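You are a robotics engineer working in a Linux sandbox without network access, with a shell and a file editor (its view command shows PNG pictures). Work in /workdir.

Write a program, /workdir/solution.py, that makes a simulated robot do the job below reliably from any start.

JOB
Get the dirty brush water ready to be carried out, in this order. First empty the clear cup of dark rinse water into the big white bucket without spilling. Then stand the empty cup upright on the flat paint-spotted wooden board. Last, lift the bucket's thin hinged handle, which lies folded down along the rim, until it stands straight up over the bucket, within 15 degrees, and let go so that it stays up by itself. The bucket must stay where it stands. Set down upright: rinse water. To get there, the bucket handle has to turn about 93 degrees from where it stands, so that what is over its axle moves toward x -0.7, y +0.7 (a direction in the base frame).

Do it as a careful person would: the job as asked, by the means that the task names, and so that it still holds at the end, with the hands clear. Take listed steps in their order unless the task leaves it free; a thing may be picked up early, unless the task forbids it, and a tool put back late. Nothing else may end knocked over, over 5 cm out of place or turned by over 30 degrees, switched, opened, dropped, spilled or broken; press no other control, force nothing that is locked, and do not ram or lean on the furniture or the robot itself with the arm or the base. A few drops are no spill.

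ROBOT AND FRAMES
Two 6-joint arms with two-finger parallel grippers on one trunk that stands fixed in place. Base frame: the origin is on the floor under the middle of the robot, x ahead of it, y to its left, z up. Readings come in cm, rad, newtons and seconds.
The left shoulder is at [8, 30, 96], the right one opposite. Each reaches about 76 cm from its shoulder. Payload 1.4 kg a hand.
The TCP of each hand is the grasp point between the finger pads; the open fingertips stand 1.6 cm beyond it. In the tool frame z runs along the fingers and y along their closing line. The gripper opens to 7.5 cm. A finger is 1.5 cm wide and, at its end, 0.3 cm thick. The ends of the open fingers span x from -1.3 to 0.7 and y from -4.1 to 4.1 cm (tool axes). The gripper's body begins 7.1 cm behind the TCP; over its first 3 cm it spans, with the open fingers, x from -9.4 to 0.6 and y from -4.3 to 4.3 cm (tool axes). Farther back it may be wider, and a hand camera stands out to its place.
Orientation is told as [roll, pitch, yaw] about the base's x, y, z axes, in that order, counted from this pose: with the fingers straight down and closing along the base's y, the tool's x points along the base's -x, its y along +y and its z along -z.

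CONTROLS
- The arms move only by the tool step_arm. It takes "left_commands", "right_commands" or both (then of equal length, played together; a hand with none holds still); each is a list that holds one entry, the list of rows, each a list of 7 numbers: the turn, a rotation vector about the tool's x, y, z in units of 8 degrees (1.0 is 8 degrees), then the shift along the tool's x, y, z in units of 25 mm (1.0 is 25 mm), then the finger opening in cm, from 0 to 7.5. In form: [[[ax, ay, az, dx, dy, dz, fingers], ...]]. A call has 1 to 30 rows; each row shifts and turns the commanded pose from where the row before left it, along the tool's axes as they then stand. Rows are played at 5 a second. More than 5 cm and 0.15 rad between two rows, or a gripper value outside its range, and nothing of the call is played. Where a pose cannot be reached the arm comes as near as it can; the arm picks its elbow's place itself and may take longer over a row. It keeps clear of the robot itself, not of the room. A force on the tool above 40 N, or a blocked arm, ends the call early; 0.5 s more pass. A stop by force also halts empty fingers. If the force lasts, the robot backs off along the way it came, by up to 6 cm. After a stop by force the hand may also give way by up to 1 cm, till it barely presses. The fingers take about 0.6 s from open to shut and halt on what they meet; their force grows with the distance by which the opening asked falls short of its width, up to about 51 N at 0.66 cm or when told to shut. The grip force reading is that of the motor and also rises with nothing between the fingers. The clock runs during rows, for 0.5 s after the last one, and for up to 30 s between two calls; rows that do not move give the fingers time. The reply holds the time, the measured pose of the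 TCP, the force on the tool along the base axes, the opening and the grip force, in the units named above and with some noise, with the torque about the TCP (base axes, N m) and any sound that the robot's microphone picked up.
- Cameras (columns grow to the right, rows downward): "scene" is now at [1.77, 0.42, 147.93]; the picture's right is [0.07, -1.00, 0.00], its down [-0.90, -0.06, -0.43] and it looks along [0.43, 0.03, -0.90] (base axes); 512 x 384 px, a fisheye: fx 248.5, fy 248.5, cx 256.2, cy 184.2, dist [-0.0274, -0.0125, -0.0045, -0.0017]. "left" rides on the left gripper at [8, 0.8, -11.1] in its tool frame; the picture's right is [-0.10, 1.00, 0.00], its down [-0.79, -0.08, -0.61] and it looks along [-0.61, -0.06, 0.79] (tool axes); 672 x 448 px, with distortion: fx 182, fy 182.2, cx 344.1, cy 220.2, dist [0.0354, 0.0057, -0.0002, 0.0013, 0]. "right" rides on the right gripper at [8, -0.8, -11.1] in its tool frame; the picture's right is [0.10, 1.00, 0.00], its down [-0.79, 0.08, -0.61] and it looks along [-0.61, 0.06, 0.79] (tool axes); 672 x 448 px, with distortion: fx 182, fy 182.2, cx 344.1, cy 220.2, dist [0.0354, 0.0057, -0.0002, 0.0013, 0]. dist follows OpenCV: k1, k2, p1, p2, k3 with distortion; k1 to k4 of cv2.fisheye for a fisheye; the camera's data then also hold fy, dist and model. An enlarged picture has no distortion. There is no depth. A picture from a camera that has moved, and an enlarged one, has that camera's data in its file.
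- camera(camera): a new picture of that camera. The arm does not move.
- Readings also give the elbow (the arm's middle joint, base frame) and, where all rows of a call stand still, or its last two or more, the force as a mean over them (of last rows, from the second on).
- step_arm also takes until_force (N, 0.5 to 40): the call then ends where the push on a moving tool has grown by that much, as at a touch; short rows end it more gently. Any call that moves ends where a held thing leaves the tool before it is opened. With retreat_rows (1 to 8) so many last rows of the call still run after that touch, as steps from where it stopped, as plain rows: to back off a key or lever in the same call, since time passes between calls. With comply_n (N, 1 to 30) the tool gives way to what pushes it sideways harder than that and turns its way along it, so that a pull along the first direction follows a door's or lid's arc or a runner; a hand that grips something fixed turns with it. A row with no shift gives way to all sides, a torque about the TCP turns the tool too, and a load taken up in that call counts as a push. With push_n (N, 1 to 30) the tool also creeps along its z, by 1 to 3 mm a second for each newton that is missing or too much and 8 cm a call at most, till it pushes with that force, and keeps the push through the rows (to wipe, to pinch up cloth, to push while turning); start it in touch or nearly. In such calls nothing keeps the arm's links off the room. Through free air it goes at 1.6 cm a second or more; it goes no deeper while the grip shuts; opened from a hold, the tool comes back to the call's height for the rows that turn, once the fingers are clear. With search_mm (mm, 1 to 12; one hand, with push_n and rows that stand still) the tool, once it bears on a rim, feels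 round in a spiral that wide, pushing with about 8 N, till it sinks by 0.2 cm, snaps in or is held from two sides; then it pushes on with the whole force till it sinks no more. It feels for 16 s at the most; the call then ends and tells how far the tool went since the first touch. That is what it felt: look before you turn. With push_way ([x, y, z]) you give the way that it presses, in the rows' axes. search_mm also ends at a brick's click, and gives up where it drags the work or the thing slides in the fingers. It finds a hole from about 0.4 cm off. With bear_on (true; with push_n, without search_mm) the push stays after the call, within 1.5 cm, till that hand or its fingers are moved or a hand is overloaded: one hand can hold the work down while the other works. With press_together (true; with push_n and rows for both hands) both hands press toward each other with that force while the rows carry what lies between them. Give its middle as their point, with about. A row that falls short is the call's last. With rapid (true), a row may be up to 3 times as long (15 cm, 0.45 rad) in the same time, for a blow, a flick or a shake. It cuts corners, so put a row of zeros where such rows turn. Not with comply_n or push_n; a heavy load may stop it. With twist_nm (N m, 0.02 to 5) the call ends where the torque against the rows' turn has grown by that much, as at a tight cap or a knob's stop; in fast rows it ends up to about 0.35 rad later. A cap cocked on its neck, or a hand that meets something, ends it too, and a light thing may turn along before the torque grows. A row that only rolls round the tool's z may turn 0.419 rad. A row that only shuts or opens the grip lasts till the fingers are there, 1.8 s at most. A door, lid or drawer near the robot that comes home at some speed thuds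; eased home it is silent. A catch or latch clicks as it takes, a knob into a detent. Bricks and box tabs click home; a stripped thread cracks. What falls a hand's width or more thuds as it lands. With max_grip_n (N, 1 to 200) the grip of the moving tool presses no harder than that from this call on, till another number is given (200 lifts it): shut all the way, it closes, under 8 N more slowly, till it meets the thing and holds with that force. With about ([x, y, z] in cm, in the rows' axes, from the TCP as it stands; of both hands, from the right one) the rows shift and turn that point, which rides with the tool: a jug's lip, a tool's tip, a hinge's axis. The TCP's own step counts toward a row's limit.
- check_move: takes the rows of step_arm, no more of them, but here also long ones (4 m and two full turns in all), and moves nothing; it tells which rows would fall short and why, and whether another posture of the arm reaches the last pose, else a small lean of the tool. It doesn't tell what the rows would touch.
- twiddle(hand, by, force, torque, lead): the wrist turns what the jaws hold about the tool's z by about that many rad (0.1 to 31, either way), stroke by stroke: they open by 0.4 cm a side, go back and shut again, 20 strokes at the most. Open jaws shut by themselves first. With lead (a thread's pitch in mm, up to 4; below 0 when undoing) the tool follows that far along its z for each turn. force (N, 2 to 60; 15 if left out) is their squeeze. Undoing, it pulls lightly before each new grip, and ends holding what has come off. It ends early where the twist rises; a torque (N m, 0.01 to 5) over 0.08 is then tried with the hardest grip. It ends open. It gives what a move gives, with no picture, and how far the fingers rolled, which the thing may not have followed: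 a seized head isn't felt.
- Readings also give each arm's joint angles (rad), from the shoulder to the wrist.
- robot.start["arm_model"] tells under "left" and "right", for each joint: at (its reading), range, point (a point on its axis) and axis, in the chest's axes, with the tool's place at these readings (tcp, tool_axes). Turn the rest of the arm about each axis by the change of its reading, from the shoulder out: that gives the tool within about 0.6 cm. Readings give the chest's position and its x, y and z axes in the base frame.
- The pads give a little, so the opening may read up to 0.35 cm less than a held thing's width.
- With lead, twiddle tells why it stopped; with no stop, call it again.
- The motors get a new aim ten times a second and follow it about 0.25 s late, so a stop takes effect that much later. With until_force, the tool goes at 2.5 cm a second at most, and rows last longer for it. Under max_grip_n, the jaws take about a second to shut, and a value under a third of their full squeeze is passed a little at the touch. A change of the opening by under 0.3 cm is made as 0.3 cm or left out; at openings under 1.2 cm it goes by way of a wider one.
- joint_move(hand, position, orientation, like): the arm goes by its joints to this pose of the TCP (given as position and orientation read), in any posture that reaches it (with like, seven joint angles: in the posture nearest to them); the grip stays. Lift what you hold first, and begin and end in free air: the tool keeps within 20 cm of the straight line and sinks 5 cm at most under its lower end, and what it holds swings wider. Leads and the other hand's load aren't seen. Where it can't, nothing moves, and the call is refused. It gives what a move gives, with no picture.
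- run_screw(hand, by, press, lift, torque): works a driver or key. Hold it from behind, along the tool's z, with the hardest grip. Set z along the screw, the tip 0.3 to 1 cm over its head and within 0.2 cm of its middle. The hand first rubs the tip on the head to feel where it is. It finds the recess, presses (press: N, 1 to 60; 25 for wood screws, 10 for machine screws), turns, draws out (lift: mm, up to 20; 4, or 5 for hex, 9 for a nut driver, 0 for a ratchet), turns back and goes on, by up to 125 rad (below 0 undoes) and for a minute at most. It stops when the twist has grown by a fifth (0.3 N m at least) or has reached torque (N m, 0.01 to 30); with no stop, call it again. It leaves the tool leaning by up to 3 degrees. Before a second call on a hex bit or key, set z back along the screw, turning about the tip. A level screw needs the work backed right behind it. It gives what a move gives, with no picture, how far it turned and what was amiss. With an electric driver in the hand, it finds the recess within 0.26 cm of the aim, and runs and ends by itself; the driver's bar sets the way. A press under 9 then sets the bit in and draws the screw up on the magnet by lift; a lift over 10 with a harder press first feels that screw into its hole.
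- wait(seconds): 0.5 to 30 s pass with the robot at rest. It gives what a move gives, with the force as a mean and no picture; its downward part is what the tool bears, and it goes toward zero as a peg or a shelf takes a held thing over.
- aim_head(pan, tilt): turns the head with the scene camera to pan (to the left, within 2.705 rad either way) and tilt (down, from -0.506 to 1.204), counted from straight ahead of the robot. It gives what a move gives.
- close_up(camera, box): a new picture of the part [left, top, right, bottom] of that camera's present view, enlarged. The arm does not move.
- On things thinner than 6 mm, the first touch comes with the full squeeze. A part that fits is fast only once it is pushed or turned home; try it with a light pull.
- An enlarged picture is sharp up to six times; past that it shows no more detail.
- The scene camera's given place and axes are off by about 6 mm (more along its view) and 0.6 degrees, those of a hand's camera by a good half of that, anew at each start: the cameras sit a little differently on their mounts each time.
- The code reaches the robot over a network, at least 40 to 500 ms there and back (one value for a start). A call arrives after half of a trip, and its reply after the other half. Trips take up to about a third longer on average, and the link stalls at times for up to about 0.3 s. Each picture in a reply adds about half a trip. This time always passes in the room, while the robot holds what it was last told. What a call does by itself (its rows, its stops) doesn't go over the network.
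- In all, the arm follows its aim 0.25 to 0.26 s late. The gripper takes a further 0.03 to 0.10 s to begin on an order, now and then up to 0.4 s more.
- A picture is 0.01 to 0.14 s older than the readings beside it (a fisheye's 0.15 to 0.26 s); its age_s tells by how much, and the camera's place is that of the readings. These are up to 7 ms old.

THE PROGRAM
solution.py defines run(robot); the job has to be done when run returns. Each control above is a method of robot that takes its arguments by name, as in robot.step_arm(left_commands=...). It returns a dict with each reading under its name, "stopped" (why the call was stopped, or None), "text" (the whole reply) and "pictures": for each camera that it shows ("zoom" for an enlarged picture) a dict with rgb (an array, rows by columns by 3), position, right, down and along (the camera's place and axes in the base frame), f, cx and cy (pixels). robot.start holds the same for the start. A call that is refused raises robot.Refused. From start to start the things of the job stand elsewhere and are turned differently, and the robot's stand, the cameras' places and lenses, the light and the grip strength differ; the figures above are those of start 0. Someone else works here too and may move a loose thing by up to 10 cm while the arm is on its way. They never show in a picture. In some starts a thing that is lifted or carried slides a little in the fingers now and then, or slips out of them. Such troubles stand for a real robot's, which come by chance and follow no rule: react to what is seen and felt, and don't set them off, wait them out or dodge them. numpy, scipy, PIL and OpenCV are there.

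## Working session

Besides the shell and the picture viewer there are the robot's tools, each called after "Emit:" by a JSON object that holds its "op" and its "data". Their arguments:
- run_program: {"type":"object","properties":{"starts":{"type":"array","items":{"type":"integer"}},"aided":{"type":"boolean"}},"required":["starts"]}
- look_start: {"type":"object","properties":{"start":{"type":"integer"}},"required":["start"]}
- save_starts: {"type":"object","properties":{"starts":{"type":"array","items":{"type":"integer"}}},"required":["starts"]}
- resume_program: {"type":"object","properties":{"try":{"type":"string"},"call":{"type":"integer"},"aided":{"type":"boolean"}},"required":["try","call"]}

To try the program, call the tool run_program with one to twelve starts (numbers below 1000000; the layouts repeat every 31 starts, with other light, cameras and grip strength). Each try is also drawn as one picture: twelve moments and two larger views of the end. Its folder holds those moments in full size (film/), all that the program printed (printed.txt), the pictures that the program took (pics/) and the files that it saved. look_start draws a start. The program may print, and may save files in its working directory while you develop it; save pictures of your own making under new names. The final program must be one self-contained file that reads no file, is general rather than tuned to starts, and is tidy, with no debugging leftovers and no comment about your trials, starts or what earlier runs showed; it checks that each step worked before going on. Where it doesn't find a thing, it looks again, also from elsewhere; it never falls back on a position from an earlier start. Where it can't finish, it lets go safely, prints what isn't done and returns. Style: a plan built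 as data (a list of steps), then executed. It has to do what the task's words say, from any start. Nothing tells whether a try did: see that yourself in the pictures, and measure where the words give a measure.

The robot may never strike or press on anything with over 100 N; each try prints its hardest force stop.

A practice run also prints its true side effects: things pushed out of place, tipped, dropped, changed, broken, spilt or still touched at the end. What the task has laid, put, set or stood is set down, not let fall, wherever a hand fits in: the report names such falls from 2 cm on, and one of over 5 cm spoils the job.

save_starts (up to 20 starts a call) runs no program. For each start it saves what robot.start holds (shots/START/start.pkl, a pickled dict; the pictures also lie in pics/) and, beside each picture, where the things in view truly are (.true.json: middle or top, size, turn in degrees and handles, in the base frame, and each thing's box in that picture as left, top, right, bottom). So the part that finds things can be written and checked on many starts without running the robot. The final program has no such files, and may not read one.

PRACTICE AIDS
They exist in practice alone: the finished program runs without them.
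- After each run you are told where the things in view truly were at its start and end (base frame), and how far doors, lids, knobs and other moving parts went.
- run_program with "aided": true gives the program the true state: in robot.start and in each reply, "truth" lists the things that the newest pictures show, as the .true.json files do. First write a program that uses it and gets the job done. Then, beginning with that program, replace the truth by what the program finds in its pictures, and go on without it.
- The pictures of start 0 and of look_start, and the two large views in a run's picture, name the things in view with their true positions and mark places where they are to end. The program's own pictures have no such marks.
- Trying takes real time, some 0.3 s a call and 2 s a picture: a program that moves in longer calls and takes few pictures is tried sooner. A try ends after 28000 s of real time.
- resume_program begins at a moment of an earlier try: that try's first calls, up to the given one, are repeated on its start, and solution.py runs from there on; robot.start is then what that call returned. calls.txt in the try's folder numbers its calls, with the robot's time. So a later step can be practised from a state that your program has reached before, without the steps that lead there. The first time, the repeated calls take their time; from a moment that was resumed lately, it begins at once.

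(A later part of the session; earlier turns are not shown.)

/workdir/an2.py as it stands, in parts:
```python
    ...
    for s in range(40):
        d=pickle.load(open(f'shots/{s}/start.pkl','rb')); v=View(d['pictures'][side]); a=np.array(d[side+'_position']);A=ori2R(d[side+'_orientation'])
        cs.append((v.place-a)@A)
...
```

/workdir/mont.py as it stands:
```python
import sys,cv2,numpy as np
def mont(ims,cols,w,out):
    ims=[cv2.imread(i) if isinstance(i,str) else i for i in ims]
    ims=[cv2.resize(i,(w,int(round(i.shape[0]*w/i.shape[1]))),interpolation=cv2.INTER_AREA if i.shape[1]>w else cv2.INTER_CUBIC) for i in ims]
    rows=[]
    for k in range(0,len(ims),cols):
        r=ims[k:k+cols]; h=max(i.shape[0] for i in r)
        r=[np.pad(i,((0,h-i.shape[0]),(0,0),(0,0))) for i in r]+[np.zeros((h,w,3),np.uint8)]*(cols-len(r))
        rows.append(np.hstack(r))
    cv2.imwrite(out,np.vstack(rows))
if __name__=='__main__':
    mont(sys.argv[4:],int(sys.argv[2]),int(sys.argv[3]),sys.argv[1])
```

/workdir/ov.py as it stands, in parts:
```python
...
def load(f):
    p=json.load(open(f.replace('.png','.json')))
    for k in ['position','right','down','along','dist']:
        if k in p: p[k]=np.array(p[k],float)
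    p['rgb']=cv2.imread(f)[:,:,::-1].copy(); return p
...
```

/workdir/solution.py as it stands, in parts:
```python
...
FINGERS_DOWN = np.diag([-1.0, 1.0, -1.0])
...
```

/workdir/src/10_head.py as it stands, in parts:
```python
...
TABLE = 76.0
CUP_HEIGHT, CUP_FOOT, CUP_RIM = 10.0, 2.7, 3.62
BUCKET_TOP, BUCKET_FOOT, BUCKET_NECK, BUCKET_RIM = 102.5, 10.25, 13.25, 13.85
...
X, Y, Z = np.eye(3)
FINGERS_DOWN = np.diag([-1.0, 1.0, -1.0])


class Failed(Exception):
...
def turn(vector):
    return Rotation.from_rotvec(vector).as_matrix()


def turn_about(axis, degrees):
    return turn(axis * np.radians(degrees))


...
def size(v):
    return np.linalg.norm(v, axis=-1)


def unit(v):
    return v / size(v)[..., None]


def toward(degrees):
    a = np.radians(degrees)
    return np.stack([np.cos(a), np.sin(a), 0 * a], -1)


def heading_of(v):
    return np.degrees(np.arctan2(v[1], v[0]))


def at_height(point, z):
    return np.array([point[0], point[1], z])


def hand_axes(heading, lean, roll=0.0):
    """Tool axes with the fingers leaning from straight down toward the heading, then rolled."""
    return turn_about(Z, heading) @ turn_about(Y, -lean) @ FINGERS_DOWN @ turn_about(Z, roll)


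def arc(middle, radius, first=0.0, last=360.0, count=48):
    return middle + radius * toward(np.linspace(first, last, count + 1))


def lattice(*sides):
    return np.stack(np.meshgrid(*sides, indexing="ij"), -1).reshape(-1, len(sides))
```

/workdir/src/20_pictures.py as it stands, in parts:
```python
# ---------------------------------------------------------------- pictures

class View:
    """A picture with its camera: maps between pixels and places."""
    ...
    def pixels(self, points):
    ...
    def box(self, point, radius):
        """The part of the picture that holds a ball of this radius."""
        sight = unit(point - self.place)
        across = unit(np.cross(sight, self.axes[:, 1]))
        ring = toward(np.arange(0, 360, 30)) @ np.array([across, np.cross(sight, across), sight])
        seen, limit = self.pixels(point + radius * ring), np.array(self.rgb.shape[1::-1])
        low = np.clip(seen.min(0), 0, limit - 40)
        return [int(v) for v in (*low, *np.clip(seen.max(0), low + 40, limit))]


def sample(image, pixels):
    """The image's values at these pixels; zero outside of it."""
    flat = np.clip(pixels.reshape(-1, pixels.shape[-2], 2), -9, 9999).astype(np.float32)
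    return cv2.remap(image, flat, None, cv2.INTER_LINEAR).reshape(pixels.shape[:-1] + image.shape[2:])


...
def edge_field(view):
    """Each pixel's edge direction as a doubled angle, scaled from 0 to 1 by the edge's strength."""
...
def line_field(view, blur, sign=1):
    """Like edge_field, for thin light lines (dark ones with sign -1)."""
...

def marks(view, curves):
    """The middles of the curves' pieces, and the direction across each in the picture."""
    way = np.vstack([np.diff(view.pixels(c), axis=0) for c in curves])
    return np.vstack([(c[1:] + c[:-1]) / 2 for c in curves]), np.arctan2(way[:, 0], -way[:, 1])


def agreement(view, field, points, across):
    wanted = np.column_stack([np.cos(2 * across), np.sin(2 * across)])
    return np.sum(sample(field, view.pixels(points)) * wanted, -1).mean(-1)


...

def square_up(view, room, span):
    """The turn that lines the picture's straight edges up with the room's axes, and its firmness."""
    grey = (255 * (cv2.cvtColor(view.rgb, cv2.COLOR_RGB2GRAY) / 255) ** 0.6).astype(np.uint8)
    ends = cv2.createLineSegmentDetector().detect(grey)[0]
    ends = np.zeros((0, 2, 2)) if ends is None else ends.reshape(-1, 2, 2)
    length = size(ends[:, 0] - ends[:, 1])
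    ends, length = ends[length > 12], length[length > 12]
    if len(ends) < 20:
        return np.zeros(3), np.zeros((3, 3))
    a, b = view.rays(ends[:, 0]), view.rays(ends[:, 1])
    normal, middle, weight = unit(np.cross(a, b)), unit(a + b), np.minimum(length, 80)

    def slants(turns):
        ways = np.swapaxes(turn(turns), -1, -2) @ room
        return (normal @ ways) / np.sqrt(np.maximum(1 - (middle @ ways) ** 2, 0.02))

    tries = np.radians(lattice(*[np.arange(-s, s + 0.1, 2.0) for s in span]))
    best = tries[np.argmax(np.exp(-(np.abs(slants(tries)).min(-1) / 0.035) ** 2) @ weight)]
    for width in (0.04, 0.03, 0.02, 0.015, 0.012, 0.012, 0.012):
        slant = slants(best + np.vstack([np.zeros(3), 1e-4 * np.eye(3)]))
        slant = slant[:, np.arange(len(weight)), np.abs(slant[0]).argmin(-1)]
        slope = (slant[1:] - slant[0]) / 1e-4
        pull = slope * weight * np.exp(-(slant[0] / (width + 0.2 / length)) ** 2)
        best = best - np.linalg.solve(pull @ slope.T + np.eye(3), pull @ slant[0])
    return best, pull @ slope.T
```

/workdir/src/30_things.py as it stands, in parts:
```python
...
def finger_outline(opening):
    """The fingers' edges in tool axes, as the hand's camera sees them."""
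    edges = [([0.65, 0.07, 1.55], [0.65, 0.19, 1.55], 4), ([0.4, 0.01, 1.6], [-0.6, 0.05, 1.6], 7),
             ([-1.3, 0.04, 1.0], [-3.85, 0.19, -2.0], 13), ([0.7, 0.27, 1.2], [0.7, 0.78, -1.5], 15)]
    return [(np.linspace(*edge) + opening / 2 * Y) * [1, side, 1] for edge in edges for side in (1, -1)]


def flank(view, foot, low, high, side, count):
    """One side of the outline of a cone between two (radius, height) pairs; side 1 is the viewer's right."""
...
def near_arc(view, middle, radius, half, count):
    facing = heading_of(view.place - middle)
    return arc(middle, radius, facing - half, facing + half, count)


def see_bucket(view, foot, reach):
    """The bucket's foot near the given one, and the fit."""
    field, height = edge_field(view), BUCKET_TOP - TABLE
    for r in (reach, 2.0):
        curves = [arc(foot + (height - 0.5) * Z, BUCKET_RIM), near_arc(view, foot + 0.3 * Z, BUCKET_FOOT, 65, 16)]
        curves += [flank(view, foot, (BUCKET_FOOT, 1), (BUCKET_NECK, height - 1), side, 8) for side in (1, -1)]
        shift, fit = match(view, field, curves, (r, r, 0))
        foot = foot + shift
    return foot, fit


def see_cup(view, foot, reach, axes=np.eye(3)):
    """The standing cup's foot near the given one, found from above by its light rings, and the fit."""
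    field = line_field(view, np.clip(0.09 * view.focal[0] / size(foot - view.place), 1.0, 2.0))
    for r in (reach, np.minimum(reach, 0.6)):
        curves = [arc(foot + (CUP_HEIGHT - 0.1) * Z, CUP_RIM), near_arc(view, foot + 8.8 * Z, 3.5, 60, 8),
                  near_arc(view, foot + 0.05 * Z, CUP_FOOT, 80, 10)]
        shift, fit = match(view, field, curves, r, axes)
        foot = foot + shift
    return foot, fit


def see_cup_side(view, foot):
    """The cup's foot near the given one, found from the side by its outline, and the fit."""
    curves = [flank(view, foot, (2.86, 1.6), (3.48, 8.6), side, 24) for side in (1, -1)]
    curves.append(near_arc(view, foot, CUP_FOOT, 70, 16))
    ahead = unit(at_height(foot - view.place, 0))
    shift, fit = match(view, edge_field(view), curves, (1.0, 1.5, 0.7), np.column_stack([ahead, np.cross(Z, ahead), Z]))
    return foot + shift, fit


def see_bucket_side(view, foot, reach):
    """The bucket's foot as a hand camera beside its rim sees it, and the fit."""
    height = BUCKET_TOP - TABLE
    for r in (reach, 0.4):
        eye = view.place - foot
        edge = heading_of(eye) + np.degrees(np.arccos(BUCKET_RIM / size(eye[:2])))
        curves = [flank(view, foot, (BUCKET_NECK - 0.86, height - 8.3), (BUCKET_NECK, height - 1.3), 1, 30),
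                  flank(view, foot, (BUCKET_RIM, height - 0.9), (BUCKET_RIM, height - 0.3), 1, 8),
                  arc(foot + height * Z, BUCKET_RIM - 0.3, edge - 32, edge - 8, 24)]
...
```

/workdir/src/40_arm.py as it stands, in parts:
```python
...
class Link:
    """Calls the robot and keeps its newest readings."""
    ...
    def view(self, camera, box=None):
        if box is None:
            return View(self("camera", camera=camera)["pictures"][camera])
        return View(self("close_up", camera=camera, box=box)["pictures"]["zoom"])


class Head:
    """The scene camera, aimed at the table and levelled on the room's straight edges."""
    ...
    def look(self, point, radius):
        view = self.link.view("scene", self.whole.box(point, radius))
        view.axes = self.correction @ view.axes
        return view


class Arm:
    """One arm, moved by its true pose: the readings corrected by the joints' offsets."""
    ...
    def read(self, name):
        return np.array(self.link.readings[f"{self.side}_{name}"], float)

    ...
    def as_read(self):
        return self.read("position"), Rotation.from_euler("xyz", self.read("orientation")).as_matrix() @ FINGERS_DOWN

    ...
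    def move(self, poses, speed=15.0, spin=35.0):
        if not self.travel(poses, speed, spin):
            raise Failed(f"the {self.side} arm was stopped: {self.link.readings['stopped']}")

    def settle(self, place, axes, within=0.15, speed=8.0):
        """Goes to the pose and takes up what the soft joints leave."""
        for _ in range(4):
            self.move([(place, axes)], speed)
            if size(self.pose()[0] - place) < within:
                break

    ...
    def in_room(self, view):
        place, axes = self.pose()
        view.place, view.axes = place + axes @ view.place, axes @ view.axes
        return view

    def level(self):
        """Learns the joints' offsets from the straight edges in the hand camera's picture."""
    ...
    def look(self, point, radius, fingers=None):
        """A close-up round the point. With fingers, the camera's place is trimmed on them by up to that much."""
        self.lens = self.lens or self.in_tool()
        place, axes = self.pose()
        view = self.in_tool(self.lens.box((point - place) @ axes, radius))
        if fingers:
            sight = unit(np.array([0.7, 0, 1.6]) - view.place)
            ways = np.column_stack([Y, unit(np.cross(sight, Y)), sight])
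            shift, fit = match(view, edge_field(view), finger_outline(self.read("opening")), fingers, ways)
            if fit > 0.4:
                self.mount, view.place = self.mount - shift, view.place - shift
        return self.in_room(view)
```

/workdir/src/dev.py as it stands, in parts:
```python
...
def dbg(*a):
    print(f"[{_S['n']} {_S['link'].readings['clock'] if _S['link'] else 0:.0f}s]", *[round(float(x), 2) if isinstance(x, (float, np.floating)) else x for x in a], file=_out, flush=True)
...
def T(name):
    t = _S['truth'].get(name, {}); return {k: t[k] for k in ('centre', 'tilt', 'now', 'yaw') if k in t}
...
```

```bash
cd /workdir; grep -v ' p \[' $(ls -d runs/* | tail -1)/dbg.txt
```

```text
[3 2s] head [-0.44  0.61 -0.14]
[5 6s] see_bucket [59.33  2.25 76.  ] 0.63
[6 6s] see_bucket [59.67  2.23 76.  ] 0.51
[7 6s] see_cup [ 54.58 -31.45  76.  ] 0.39
[8 6s] see_cup [ 53.96 -31.01  76.  ] 0.38
[8 6s] {'centre': [54.4, -31.5, 81.0], 'tilt': 0, 'yaw': -99.0} {'centre': [60.0, 2.0, 89.2], 'tilt': 0, 'yaw': 45.0}
[10 9s] offsets right [-0.01 -0.01 -0.01 -2.92  0.65  2.02]
[12 9s] see_cup [ 53.82 -31.55  76.87] 0.5
[17 15s] offsets right [-0.01 -0.01 -0.01 -3.09  0.68  2.17]
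[18 15s] mount [ 0.17 -0.05 -0.14] 
[18 15s] see_cup_side [ 55.15 -31.8   77.43] 0.47
[20 17s] mount [ 0.14 -0.07 -0.07] 
[20 17s] see_cup_side [ 55.44 -31.76  77.48] 0.48
[23 19s] see_cup_side [ 55.35 -31.62  77.53] 0.53
[23 19s] before -1.5 [-1.36 -0.25  4.94] {'centre': [54.4, -31.5, 81.0], 'tilt': 0, 'yaw': -100.0}
[24 22s] light 6.55
[25 23s] firm 6.41
[26 23s] {'centre': [54.5, -31.7, 81.0], 'tilt': 0, 'yaw': -99.0}
[28 24s] see_cup_side [ 55.24 -31.89  77.61] 0.57
[28 24s] {'centre': [54.5, -31.7, 81.0], 'tilt': 0, 'yaw': -99.0}
[30 25s] see_cup_side [ 55.55 -31.79  77.53] 0.52
[30 25s] before -0.8 [-1.03 -0.01  5.16] {'centre': [54.5, -31.7, 81.0], 'tilt': 0, 'yaw': -99.0}
[31 28s] light 6.77
[32 29s] firm 6.62
[33 29s] {'centre': [54.5, -31.7, 81.0], 'tilt': 0, 'yaw': -99.0}
[35 30s] see_cup_side [ 55.62 -31.84  77.49] 0.52
[35 30s] {'centre': [54.5, -31.7, 81.0], 'tilt': 0, 'yaw': -99.0}
[37 31s] see_cup_side [ 55.64 -31.85  77.49] 0.5
[37 31s] before 0 [-0.11 -0.04  4.93] {'centre': [54.5, -31.7, 81.0], 'tilt': 0, 'yaw': -99.0}
[38 33s] light 6.7
[39 34s] firm 6.59
[40 34s] {'centre': [54.5, -31.8, 81.0], 'tilt': 0, 'yaw': -99.0}
[42 36s] see_cup_side [ 55.7  -31.92  77.49] 0.47
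[42 36s] {'centre': [54.5, -31.8, 81.0], 'tilt': 0, 'yaw': -99.0}
[44 37s] see_cup_side [ 55.85 -31.9   77.42] 0.46
[44 37s] before 0.7 [ 0.47 -0.04  5.09] {'centre': [54.5, -31.8, 81.0], 'tilt': 0, 'yaw': -99.0}
[45 38s] light 6.8
[46 39s] firm 6.55
[47 39s] {'centre': [54.5, -31.9, 81.0], 'tilt': 0, 'yaw': -100.0}
[49 40s] see_cup_side [ 55.85 -31.98  77.42] 0.49
[49 40s] {'centre': [54.5, -31.9, 81.0], 'tilt': 0, 'yaw': -100.0}
```

```bash
cd /workdir; cat > sv.py <<'EOF'
"""show: python3 sv.py run name n1,n2 [cols] -- overlays of the last curves matched"""
import sys,glob,pickle,cv2,numpy as np
from mont import mont
np.set_printoptions(precision=2,suppress=True,linewidth=200)
for f in sorted(glob.glob('/workdir/src/[1-9]0_*.py')): exec(open(f).read())
_m=match; LAST=[]
def match(view,field,curves,reach,axes=np.eye(3)):
    s,f=_m(view,field,curves,reach,axes); LAST[:]=[c+s for c in curves]; return s,f
def mkview(d):
    v=View.__new__(View); v.__dict__.update(d); return v
def seen(run):
    f=sorted(glob.glob(f'/workdir/runs/{run}*/seen.pkl') if '_' not in run else glob.glob(f'/workdir/runs/{run}/seen.pkl'))[-1]
    return pickle.load(open(f,'rb'))
def overlay(v,curves,gamma=0.75,text='',crop=True):
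    im=(255*(v.rgb[:,:,::-1]/255.)**gamma).astype(np.uint8); x0=y0=0
    if crop and len(curves):
        u=np.vstack([v.pixels(c) for c in curves]); m=(u.min(0)+u.max(0))/2; h=int(min((u.max(0)-u.min(0)).max()*0.62,400)); x0,y0=int(m[0]-h),int(m[1]-h)
        im=cv2.warpAffine(im,np.float32([[1,0,-x0],[0,1,-y0]]),(2*h,2*h))
    k=600/im.shape[1]; im=cv2.resize(im,None,fx=k,fy=k,interpolation=cv2.INTER_CUBIC)
    for c in curves:
        for u in v.pixels(c): cv2.circle(im,(int((u[0]-x0+.5)*k),int((u[1]-y0+.5)*k)),2,(0,0,255),-1)
    if v.axes[2,1]>0.3: im=im[::-1,::-1].copy()
    cv2.putText(im,text,(5,22),0,0.7,(0,255,255),2); return im
if __name__=='__main__':
    ims=[]
    for spec in sys.argv[2:]:
        run,ns=spec.split(':'); ns=[int(x) for x in ns.split(',')]
        for n,name,d,a,k,r,t in seen(run):
            if n in ns:
                v=mkview(d); LAST[:]=[]; r2=globals()[name](v,*a,**k); print(run,n,name,r,r2); ims.append(overlay(v,LAST,text=f'{run} {n}'))
    c=int(sys.argv[1]); mont(ims,c,min(600,1500//c),'/workdir/v/a.png')
EOF
python3 sv.py 4 007:6,8,12,20
```

```text
007 6 see_bucket (array([59.67,  2.23, 76.  ]), np.float64(0.5121615006209183)) (array([59.67,  2.23, 76.  ]), np.float64(0.5121615006209183))
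007 8 see_cup (array([ 53.96, -31.01,  76.  ]), np.float64(0.37973076610489737)) (array([ 53.96, -31.01,  76.  ]), np.float64(0.37973076610489737))
007 12 see_cup (array([ 53.82, -31.55,  76.87]), np.float64(0.5041988277347563)) (array([ 53.82, -31.55,  76.87]), np.float64(0.5041988277347563))
007 20 see_cup_side (array([ 55.44, -31.76,  77.48]), np.float64(0.4777117170646167)) (array([ 55.44, -31.76,  77.48]), np.float64(0.4777117170646167))
```

View /workdir/v/a.png

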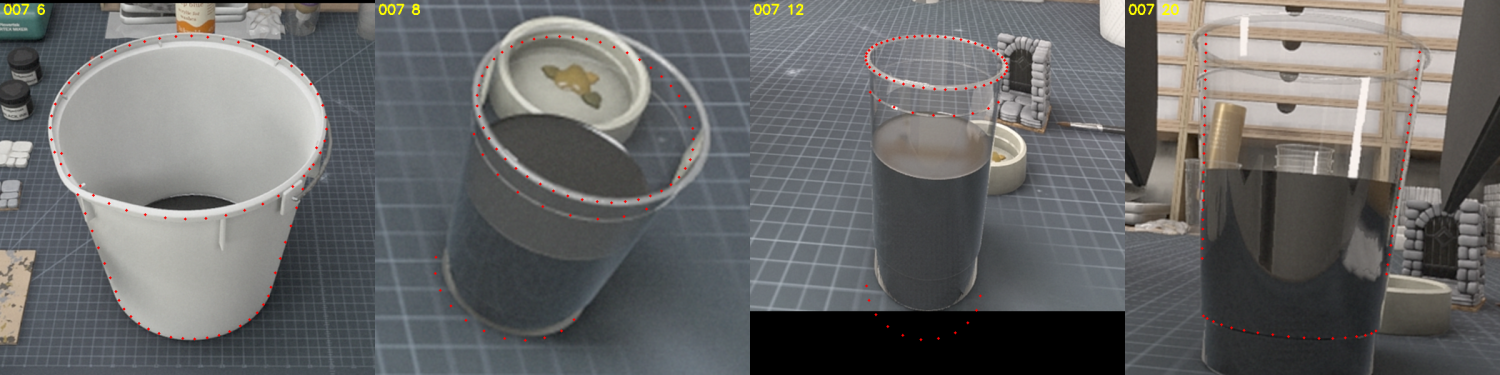

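```bash
cd /workdir; cat > an4.py <<'EOF'
from sv import *
from sv import _m
from scipy.optimize import minimize
class FL:
    def __init__(s,st): s.readings=dict(st)
OFF={1:[.2,-.75,-.75],5:[.1,.6,4.7],8:[.35,-.8,-3],13:[-.8,.3,-1.6]}
MT={1:[-0.55,0.24,0.41],5:[.25,-.2,-.38],8:[-.9,-.31,.23],13:[-.29,.07,.54]}
CUP={1:[45.1,-33,76],5:[61.2,-30,76],8:[55,-24.7,76],13:[64.7,-34.3,76]}
BK={1:[55,2,76],5:[55,-3,76],8:[50,2,76],13:[60,-8,76]}
V={}
for s in OFF:
    l=FL(pickle.load(open(f'shots/{s}/start.pkl','rb'))); arm=Arm(l,'right',np.eye(3)); arm.offsets[3:]=np.radians(OFF[s]); V[s]=[]
    for n,k,r in pickle.load(open(f'runs/006_start{s}/log.pkl','rb')):
        l.readings.update(r)
        if n=='camera' and k['camera']=='scene': C=turn(square_up(View(r['pictures']['scene']),np.eye(3),(2,2,44))[0])
        if n=='close_up':
            v=View(r['pictures']['zoom'])
            if k['camera']=='right':
                p,A=arm.as_read(); v.place,v.axes=(v.place-p)@A-MT[s],A.T@v.axes; v=arm.in_room(v)
            else: v.axes=C@v.axes
            V[s].append(v)
if __name__=='__main__':
  def top(v,f,m): return [arc(f+9.9*Z,m[0]),near_arc(v,f+m[1]*Z,m[2],60,12),near_arc(v,f+.05*Z,m[3],80,16)]
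  def side(v,f,m): return [flank(v,f,(m[4],1.8),(m[5],8.4),sd,24) for sd in (1,-1)]+[flank(v,f,(m[6],.3),(m[6]+.05,1.2),sd,5) for sd in (1,-1)]
  m=np.array([3.95,8.7,3.75,2.85,3.05,3.7,2.9,1.45,3.0])
  D=[]
  for s in V:
    c=np.array(CUP[s],float)
    for i in (1,2,3):
        v=V[s][i]; F=line_field(v,np.clip(0.09*v.focal[0]/size(c-v.place),1,2))
        E=edge_field(v)
        if i<3: sh,fit=_m(v,F,top(v,c,m),(3,3,0 if i==1 else 1.5),np.eye(3) if i==1 else v.axes)
        else: sh,fit=_m(v,E,side(v,c+sh,m),(1,1,0)); sh=sh+D[-1][4]-c
        D.append([v,F,E,i,c+sh,c]); print(s,i,sh,round(fit,2))
  def score(d,f,m):
    v,F,E,i=d[:4]
    cur=top(v,f,m)+([near_arc(v,f+m[7]*Z,m[8],60,8)] if i==3 else [])
    r=agreement(v,F,*marks(v,cur))
    if i>1: r+=agreement(v,E,*marks(v,side(v,f,m)))
    return r
  for it in range(5):
    m=minimize(lambda m:-sum(score(d,d[4],m) for d in D),m,method='Nelder-Mead',options=dict(initial_simplex=m+np.vstack([np.zeros(9),np.eye(9)*.1*(-1)**it]),maxfev=500)).x
    for d in D:
        k=np.array([1,1,d[3]>1]); x=minimize(lambda x:-score(d,d[4]+x*k,m),np.zeros(3),method='Nelder-Mead',options=dict(initial_simplex=np.vstack([np.zeros(3),np.eye(3)*.25*(-1)**it]))).x; d[4]=d[4]+x*k
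    print(m)
  for d in D: print(d[3],d[4]-d[5],round(score(d,d[4],m),2))
  mont([overlay(d[0],top(d[0],d[4],m)+side(d[0],d[4],m)) for d in D if d[3]>1],4,375,'v/a.png')
EOF
python3 an4.py
```

```text
1 1 [-0.14  1.03  0.  ] 0.25
1 2 [ 0.97  0.18 -0.15] 0.46
1 3 [ 2.18  0.34 -0.15] 0.56
5 1 [-0.62  0.29  0.  ] 0.32
5 2 [ 1.06  0.26 -0.03] 0.49
5 3 [ 2.34  0.04 -0.03] 0.54
8 1 [-0.32  0.06  0.  ] 0.48
8 2 [ 0.74  0.34 -0.02] 0.49
8 3 [ 1.71  0.08 -0.02] 0.51
13 1 [0.08 0.66 0.  ] 0.32
13 2 [ 1.06  0.17 -0.22] 0.49
13 3 [ 2.    0.08 -0.22] 0.59
[3.9  8.79 3.84 2.85 2.86 3.71 2.73 1.5  3.13]
[3.88 8.89 3.86 2.56 2.88 3.68 2.73 1.43 3.35]
[3.87 8.9  3.87 2.56 2.86 3.68 2.72 1.46 3.4 ]
[3.86 8.9  3.87 2.57 2.84 3.67 2.71 1.47 3.33]
[3.86 8.9  3.86 2.58 2.84 3.66 2.71 1.61 3.27]
1 [-0.23  0.95  0.  ] 0.42
2 [ 0.55  0.15 -0.01] 0.91
3 [ 2.53  0.26 -0.8 ] 0.73
1 [-0.71  0.2   0.  ] 0.69
2 [0.89 0.24 0.01] 1.01
3 [1.85 0.05 0.  ] 0.66
1 [-0.32  0.07  0.  ] 0.78
2 [0.61 0.31 0.02] 1.0
3 [ 0.52  0.04 -0.14] 0.86
1 [-0.01  0.58  0.  ] 0.63
2 [ 1.01  0.13 -0.2 ] 0.99
3 [ 1.2   0.01 -0.34] 0.82
```

View /workdir/v/a.png

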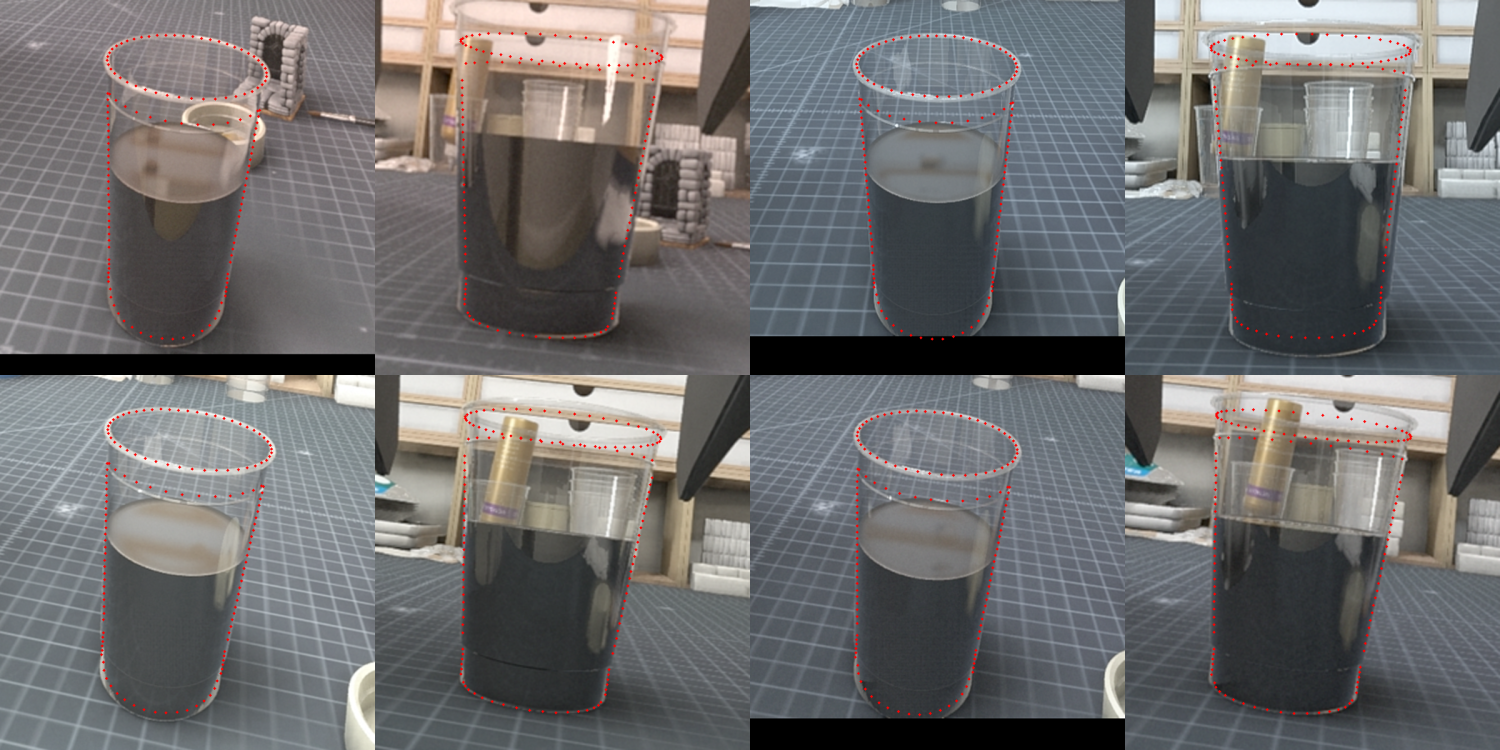

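```bash
cd /workdir; cat > an5.py <<'EOF'
from an4 import *
from sv import _m
ims=[]
for s in V:
    c=np.array(CUP[s],float); v=V[s][1]; F=line_field(v,1.0)
    print(s,'scene',[(r,round(float(_m(v,F,[arc(c+10*Z,r)],(2,2,0))[1]),2)) for r in (3.7,3.75,3.8,3.85,3.9,3.95)])
    v=V[s][2]; F=line_field(v,2.0); sh,fit=_m(v,F,[arc(c+10*Z,3.8)],(3,3,3),v.axes); print(sh,fit); f=c+sh
    v=V[s][3]; ah=unit(at_height(f-v.place,0)); lt=np.cross(Z,ah)
    A,B=np.meshgrid(np.arange(-4.5,4.5,.024),np.arange(11.5,-1.5,-.024))
    im=sample(v.rgb[:,:,::-1].copy(),v.pixels(f-A[...,None]*lt+B[...,None]*Z)); im=(255*(im/255)**.7).astype(np.uint8)
    for a in (-4,-3.5,-3,-2.5,0,2.5,3,3.5,4):
        for b in range(11): cv2.circle(im,(int((a+4.5)/.024),int((11.5-b)/.024)),1+(a%1==0),(0,0,255),-1)
    ims.append(im)
mont(ims,4,375,'v/a.png')
EOF
python3 an5.py
```

```text
1 scene [(3.7, 0.79), (3.75, 0.82), (3.8, 0.76), (3.85, 0.5), (3.9, 0.37), (3.95, 0.34)]
[-0.09  0.13  0.1 ] 0.7025774662379697
5 scene [(3.7, 0.52), (3.75, 0.75), (3.8, 0.81), (3.85, 0.76), (3.9, 0.56), (3.95, 0.36)]
[-0.02  0.24  0.23] 0.7618140747905654
8 scene [(3.7, 0.39), (3.75, 0.51), (3.8, 0.76), (3.85, 0.82), (3.9, 0.78), (3.95, 0.53)]
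[-0.18  0.25  0.17] 0.7604685960846735
13 scene [(3.7, 0.55), (3.75, 0.75), (3.8, 0.79), (3.85, 0.74), (3.9, 0.55), (3.95, 0.39)]
[0.11 0.1  0.01] 0.7596336744394963
```

View /workdir/v/a.png

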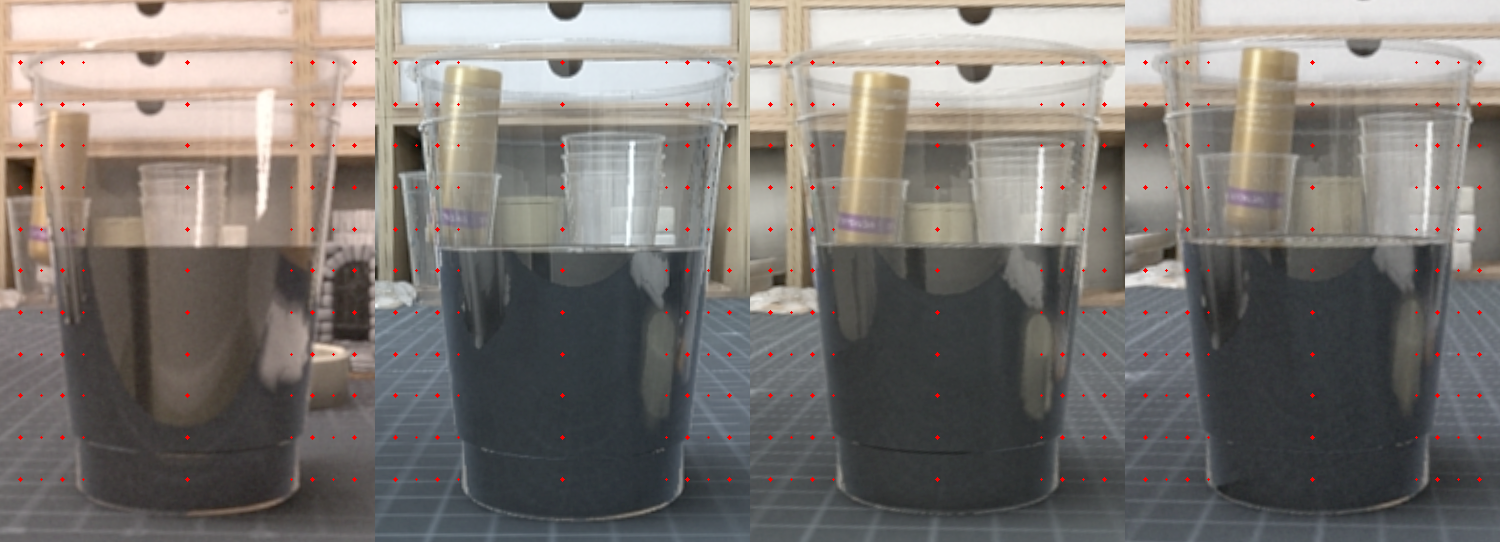

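```bash
cd /workdir; python3 - <<'EOF'
import re
def sub(f,a,b):
    s=open(f).read(); assert a in s,a; open(f,'w').write(s.replace(a,b))
sub('src/10_head.py','10.0, 2.7, 3.62','10.0, 2.62, 3.8')
s=open('src/20_pictures.py').read()
a=s.index('def marks('); b=s.index('def square_up(')
s=s[:a]+'''class Outline:
    """Curves that should lie along a field's edges or lines, held as short pieces."""

    def __init__(self, view, field, curves):
        self.view, self.field = view, field
        self.points = np.vstack([(c[1:] + c[:-1]) / 2 for c in curves])
        way = np.vstack([np.diff(view.pixels(c), axis=0) for c in curves])
        across = np.degrees(np.arctan2(way[:, 0], -way[:, 1]))
        self.normal, self.doubled = toward(across)[:, :2], toward(2 * across)[:, :2]

    def support(self, shifts=np.zeros((1, 3)), blur=None):
        """For each shift, how many pieces' worth of the curves the field bears out."""
        field = cv2.GaussianBlur(self.field, (0, 0), blur) if blur else self.field
        return np.concatenate([np.sum(sample(field, self.view.pixels(self.points + part[:, None])) * self.doubled, (1, 2))
                               for part in np.array_split(shifts, 1 + len(shifts) // 4000)])

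    def pixels_per_cm(self, axes):
        moved = self.view.pixels(self.points + 0.1 * axes.T[:, None]) - self.view.pixels(self.points)
        return 10 * np.percentile(np.abs(np.sum(moved * self.normal, -1)), 80, axis=1)


def match(outlines, reach, axes=np.eye(3)):
    """Shifts the outlines, by up to reach along the axes, onto the picture. Gives the shift and its fit."""
    reach = np.array(reach, float)
    counts = np.ceil(reach * np.max([o.pixels_per_cm(axes) for o in outlines], 0) / 3).astype(int)
    shifts = lattice(*[np.linspace(-r, r, 2 * n + 1) for r, n in zip(reach, counts)])
    shifts = shifts[np.argsort(sum(o.support(shifts @ axes.T, 1.2) for o in outlines))[-60:]]
    step = reach / np.maximum(counts, 1)
    for keep in (20, 8, 3, 1):
        step = step / 2
        shifts = np.unique((shifts[:, None] + lattice(*[(-1, 0, 1)] * 3) * step).reshape(-1, 3).round(5), axis=0)
        support = sum(o.support(shifts @ axes.T) for o in outlines)
        shifts = shifts[np.argsort(support)[-keep:]]
    return axes @ shifts[0], support.max() / sum(len(o.points) for o in outlines)


def sight_axes(view, point, up=Z):
    """Axes across, up and along the line of sight to the point."""
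    along = unit(point - view.place)
    across = unit(np.cross(up, along))
    return np.column_stack([across, np.cross(along, across), along])


'''+s[b:]
s=s.replace('''        sight = unit(point - self.place)
        across = unit(np.cross(sight, self.axes[:, 1]))
        ring = toward(np.arange(0, 360, 30)) @ np.array([across, np.cross(sight, across), sight])
''','''        ring = toward(np.arange(0, 360, 30)) @ sight_axes(self, point, self.axes[:, 1]).T
''')
open('src/20_pictures.py','w').write(s)
s=open('src/30_things.py').read()
s=s[:s.index('def see_bucket(')]+'''def see_bucket(view, foot, reach):
    """The bucket's foot near the given one, and the fit."""
    field, height = edge_field(view), BUCKET_TOP - TABLE
    for r in (reach, 2.0):
        curves = [arc(foot + (height - 0.4) * Z, BUCKET_RIM), near_arc(view, foot + 0.3 * Z, BUCKET_FOOT, 65, 16)]
        curves += [flank(view, foot, (BUCKET_FOOT, 1), (BUCKET_NECK, height - 1), side, 8) for side in (1, -1)]
        shift, fit = match([Outline(view, field, curves)], (r, r, 0))
        foot = foot + shift
    return foot, fit


def see_bucket_side(view, foot, reach):
    """The bucket's foot as a hand camera beside its rim sees it, and the fit."""
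    field, height = edge_field(view), BUCKET_TOP - TABLE
    for r in (reach, 0.4):
        eye = view.place - foot
        edge = heading_of(eye) + np.degrees(np.arccos(BUCKET_RIM / size(eye[:2])))
        curves = [flank(view, foot, (BUCKET_NECK - 0.86, height - 8.3), (BUCKET_NECK, height - 1.3), 1, 30),
                  flank(view, foot, (BUCKET_RIM, height - 0.9), (BUCKET_RIM, height - 0.3), 1, 8),
                  arc(foot + height * Z, BUCKET_RIM - 0.3, edge - 32, edge - 8, 24)]
        shift, fit = match([Outline(view, field, curves)], (r, 0, r), turn_about(Z, edge))
        foot = foot + shift
    return foot, fit


def see_cup(view, foot, reach, axes=np.eye(3)):
    """The upright cup's foot near the given one, found by its light rings and its sides, and the fit."""
    edges = edge_field(view)
    lines = line_field(view, np.clip(0.09 * view.focal[0] / size(foot - view.place), 1.0, 2.0))
    for r in (reach, np.minimum(reach, 0.3)):
        rings = [arc(foot + CUP_HEIGHT * Z, CUP_RIM), near_arc(view, foot + 8.7 * Z, 3.62, 60, 8),
                 near_arc(view, foot + 0.05 * Z, CUP_FOOT, 80, 12)]
        sides = [flank(view, foot, (2.88, 1.4), (3.55, 8.5), side, 12) for side in (1, -1)]
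        shift, fit = match([Outline(view, lines, rings), Outline(view, edges, sides)], r, axes)
        foot = foot + shift
    return foot, fit


'''
open('src/30_things.py','w').write(s)
sub('src/40_arm.py','''            sight = unit(np.array([0.7, 0, 1.6]) - view.place)
            ways = np.column_stack([Y, unit(np.cross(sight, Y)), sight])
            shift, fit = match(view, edge_field(view), finger_outline(self.read("opening")), fingers, ways)
''','''            outline = Outline(view, edge_field(view), finger_outline(self.read("opening")))
            shift, fit = match([outline], fingers, sight_axes(view, FINGER_CORNER, X))
''')
sub('src/10_head.py','FINGERS_DOWN = np.diag([-1.0, 1.0, -1.0])\n','FINGERS_DOWN = np.diag([-1.0, 1.0, -1.0])\nFINGER_CORNER = np.array([0.65, 0.0, 1.55])\n')
sub('sv.py','''def match(view,field,curves,reach,axes=np.eye(3)):
    s,f=_m(view,field,curves,reach,axes); LAST[:]=[c+s for c in curves]; return s,f''','''def match(o,reach,axes=np.eye(3)):
    s,f=_m(o,reach,axes); LAST[:]=[c.points+s for c in o]; return s,f''')
EOF
cat > src/exp.py <<'EOF'
def run(robot):
    link=Link(robot); head=Head(link); arm=Arm(link,'right',head.room)
    p,R=arm.pose(); arm.move([(p+[-2,0,8],R),(np.array([33,-35,100.]),hand_axes(0,60))]); arm.level()
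    arm.look(arm.pose()[0],7,(1.3,1.3,1.3))
    b,_=see_bucket(head.look(np.array([57,0,88.]),42),np.array([57,0,76.]),22)
    b,_=see_bucket(head.look(b+14*Z,22),b,3); b0=b
    R=hand_axes(30,90,90); u=toward(45); out=toward(-90)
    def pose(r,ang):
        H=turn_about(u,-ang); A=H@R
        return b+24.5*Z+H@(r*out)-A@FINGER_CORNER,A
    arm.opening=1.8
    arm.move([(pose(18,-3)[0]+[-8,-2,3],R),pose(17.5,-3)])
    for r,reach in ((17.5,2.5),(15.5,.8),(13.95,.5)):
        arm.settle(*pose(r,-3),within=.1)
        v=arm.look(b+23.5*Z+15*out,5,(.4,.4,0)); b,_=see_bucket_side(v,b,reach)
        p,A=arm.pose(); k=p+A@FINGER_CORNER-b; dbg('corner',k,T('bucket handle'),T('bucket'))
    for ang in (3,8,13,18,25):
        arm.move([pose(13.95,ang)],3)
        v=arm.look(b+25*Z+15*out,5); b1,_=see_bucket_side(v,b,.5)
        p,A=arm.pose(); k=p+A@(FINGER_CORNER-.9*Y)-b1; 
        v=head.look(b0+28*Z,20)
        dbg('ang',ang,'lower corner',k,size(k[:2]),T('bucket handle'),T('bucket'))
EOF
cat src/[1-4]0_*.py src/exp.py src/dev.py > solution.py
```

```text
(no output)
```

Emit:
{"op": "run_program", "data": {"starts": [0], "aided": true}}

```text
start 0: the program ran to its end; ended at 28 s after 38 calls; force stops 0; side effects: bucket/bail is still touched; picture: runs/008_start0/film.png
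truly, at the start (base frame, cm): rinse water cup middle [54.4, -31.5, 81.0], turned -99.0 degrees; bucket middle [60.0, 2.0, 89.2], turned 45.0 degrees; drying board middle [56.0, 28.0, 76.3], turned 0.0 degrees; bucket handle middle [69.4, -7.4, 99.8], turned to 93.0 degrees (shut 93.0, open -93.0); used paper towel middle [52.5, -51.0, 76.4], its own corners [[61.8, -47.1, 76.9], [45.2, -44.5, 76.0], [43.3, -55.1, 76.4], [59.8, -57.6, 76.3]], 100% lying open; grey floor tile middle [73.0, 29.0, 76.4], turned -85.0 degrees; single doorway tile middle [73.0, 37.5, 78.9], turned -90.0 degrees; coiled steel cable middle [50.3, -82.0, 105.7]; palette lid middle [62.9, -35.3, 76.9], turned -90.0 degrees; fine paint brush middle [68.8, -51.0, 76.3], turned 86.0 degrees; overhead camera middle [64.6, -34.0, 102.7], turned to -35.0 degrees (shut -35.0, open 35.0); castle grey paint bottle cap middle [74.5, -59.5, 87.5], turned -150.0 degrees; bare floor tile middle [81.5, 29.0, 76.3], turned -93.0 degrees; castle grey paint bottle middle [74.5, -59.5, 81.2], turned -150.0 degrees; corner doorway tile middle [71.5, -39.2, 78.9], turned 160.0 degrees; primed floor tile middle [81.5, 37.0, 76.4], turned -89.0 degrees
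truly, at the end (base frame, cm): rinse water cup middle [54.4, -31.5, 81.0], turned -99.0 degrees; bucket middle [60.0, 2.0, 89.2], turned 45.0 degrees; drying board middle [56.0, 28.0, 76.3], turned 0.0 degrees; bucket handle middle [68.7, -6.7, 105.4], turned to 68.5 degrees (shut 93.0, open -93.0); overhead camera middle [64.6, -34.0, 102.7], turned to -35.0 degrees (shut -35.0, open 35.0); grey floor tile middle [73.0, 29.0, 76.4], turned -85.0 degrees; palette lid middle [62.9, -35.3, 76.9], turned -90.0 degrees; single doorway tile middle [73.0, 37.5, 78.9], turned -90.0 degrees; corner doorway tile middle [71.5, -39.2, 78.9], turned 160.0 degrees; bare floor tile middle [81.5, 29.0, 76.3], turned -93.0 degrees; primed floor tile middle [81.5, 37.0, 76.4], turned -89.0 degrees
truly, parts that move: bucket handle turns from 93 (shut) to -93 (open) degrees: 93 at the start, 68.5 to 93 on the way, 68.5 at the end; overhead camera turns from -35 (shut) to 35 (open) degrees: -35 at the start, -35 to -35 on the way, -35 at the end; overhead camera record key slides from 0 (shut) to 2 (open) mm: -0 at the start, -0 to -0 on the way, -0 at the end
```

```bash
cd /workdir; cut -c1-150 $(ls -d runs/* | tail -1)/dbg.txt | sed 's/ q \[.*\]//'
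```

```text
[4 6s]     r 12 p [33.03, -34.93, 100.09] F [2.8, -1.2, 4.5] g 7.49 0.0 
[5 6s] offsets right [-0.01 -0.01 -0.01 -3.66  0.26  2.2 ]
[7 6s] mount [ 0.02 -0.1  -0.17] 
[8 6s] see_bucket [59.79  2.45 76.  ] 0.66
[9 6s] see_bucket [60.06  2.4  76.  ] 0.53
[10 11s]     r 16 p [58.83, -16.86, 98.67] F [-5.8, -1.4, 2.9] g 1.8 0.0 
[11 12s]     r 1 p [58.91, -16.25, 98.43] F [0.9, -0.1, -1.0] g 1.8 0.0 
[12 12s]     r 1 p [58.91, -16.28, 98.4] F [-2.7, 0.3, 1.3] g 1.8 0.1 
[13 12s] mount [ 0.11 -0.13 -0.12] 
[13 12s] see_bucket_side [60.15  1.99 75.91] 0.43
[13 12s] corner [ -0.1  -16.99  23.97] {'centre': [69.4, -7.4, 99.8], 'now': 93.0} {'centre': [60.0, 2.0, 89.2], 'tilt': 0, 'yaw': 45.0}
[14 13s]     r 1 p [59.03, -14.76, 98.23] F [-4.3, -1.6, 0.8] g 1.8 0.0 
[15 14s]     r 1 p [59.1, -14.77, 98.24] F [0.7, -0.8, 0.6] g 1.8 0.1 
[16 15s]     r 1 p [59.16, -14.8, 98.27] F [3.3, -0.6, 1.5] g 1.8 0.1 
[17 16s]     r 1 p [59.02, -14.76, 98.12] F [1.5, 0.3, -0.9] g 1.8 0.1 
[18 16s] mount [ 0.12 -0.11 -0.11] 
[18 16s] see_bucket_side [60.14  2.09 75.96] 0.46
[18 16s] corner [  0.03 -15.58  23.65] {'centre': [69.4, -7.4, 99.8], 'now': 93.0} {'centre': [60.0, 2.0, 89.2], 'tilt': 0, 'yaw': 45.0}
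[19 17s]     r 2 p [59.02, -13.75, 98.09] F [0.6, -1.8, -2.8] g 1.84 0.1 
[20 18s]     r 1 p [58.92, -12.94, 98.27] F [1.2, -1.0, -2.0] g 1.84 0.2 
[21 19s]     r 1 p [58.73, -12.71, 98.41] F [2.4, -0.5, -3.1] g 1.8 0.0 
[22 20s]     r 1 p [58.98, -12.93, 98.36] F [-3.6, 0.0, -1.0] g 1.8 0.1 
[23 20s] mount [ 0.07 -0.1  -0.14] 
[23 20s] see_bucket_side [60.14  1.93 75.98] 0.29
[23 20s] corner [ -0.02 -13.57  23.9 ] {'centre': [69.4, -7.4, 99.8], 'now': 93.0} {'centre': [60.0, 2.0, 89.2], 'tilt': 0, 'yaw': 45.0}
[24 21s]     r 2 p [59.04, -13.13, 99.16] F [3.0, 0.7, -1.5] g 1.8 0.0 
[25 21s] see_bucket_side [60.14  1.89 76.12] 0.25
[26 21s] ang 3 lower corner [  0.06 -13.77  23.63] 13.77 {'centre': [69.4, -7.4, 99.8], 'now': 93.0} {'centre': [60.0, 2.0, 89.2], 'tilt': 0, 'yaw': 4
[27 22s]     r 3 p [59.01, -13.3, 99.28] F [3.7, 1.6, -3.5] g 1.8 0.0 
[28 22s] see_bucket_side [60.14  1.88 76.12] 0.29
[29 22s] ang 8 lower corner [  0.07 -13.96  23.71] 13.96 {'centre': [69.4, -7.4, 99.8], 'now': 93.0} {'centre': [60.0, 2.0, 89.2], 'tilt': 0, 'yaw': 4
[30 24s]     r 4 p [58.77, -13.37, 99.48] F [7.1, 0.6, -6.1] g 1.76 0.1 
[31 24s] see_bucket_side [60.14  2.   76.22] 0.42
[32 24s] ang 13 lower corner [ -0.1  -14.23  23.77] 14.23 {'centre': [69.4, -7.4, 99.8], 'now': 93.0} {'centre': [60.0, 2.0, 89.2], 'tilt': 0, 'yaw': 
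[33 26s]     r 5 p [58.51, -13.15, 103.51] F [0.7, -1.1, -2.7] g 1.84 0.3 
[34 26s] see_bucket_side [60.13  2.09 76.2 ] 0.3
[35 26s] ang 18 lower corner [ -0.41 -14.11  27.97] 14.12 {'centre': [68.8, -6.8, 105.0], 'now': 70.0} {'centre': [60.0, 2.0, 89.2], 'tilt': 0, 'yaw':
[36 28s]     r 1 p [58.44, -12.95, 103.76] F [-0.5, -0.4, -3.4] g 1.84 0.2 
[37 28s] see_bucket_side [60.13  2.08 76.18] 0.35
[38 28s] ang 25 lower corner [ -0.4  -13.99  28.21] 14.0 {'centre': [68.7, -6.7, 105.4], 'now': 68.5} {'centre': [60.0, 2.0, 89.2], 'tilt': 0, 'yaw': 
```

```bash
cd /workdir; python3 sv.py 4 008:13,23,31,37 >/dev/null; cat > src/exp.py <<'EOF'
def run(robot):
    link=Link(robot); print(list(robot.start.keys()))
    def P(): return np.array(link.readings['right_position'])
    link('wait',seconds=0.5)
    R=Rotation.from_euler('xyz',link.readings['right_orientation']).as_matrix()@FINGERS_DOWN
    p0=P(); cmd=np.zeros(3)
    for d,n in [(-Y,1),(Y,1),(Y,5),(-Y,5),(.2*Y,1),(.2*Y,1),(.2*Y,1),(.2*Y,1),(.2*Y,1),(-.2*Y,1),(-.2*Y,1),(-.2*Y,1),(-.2*Y,1),(-.2*Y,1),(Z,1),(Z,5),(-Z,1),(-Z,5),(.3*Z,1),(.3*Z,1),(.3*Z,1),(-.3*Z,1),(-.3*Z,1)]:
        cmd+=d; o=[]
        link('step_arm',right_commands=[[[0,0,0,*map(float,d@R/2.5/n),1.8]]*n]); o.append(P()-p0-cmd)
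        for t in (.5,1.5): link('wait',seconds=t); o.append(P()-p0-cmd)
        dbg('step',d,n,*o)
EOF
cat src/[1-4]0_*.py src/exp.py src/dev.py > solution.py
```

```text
(no output)
```

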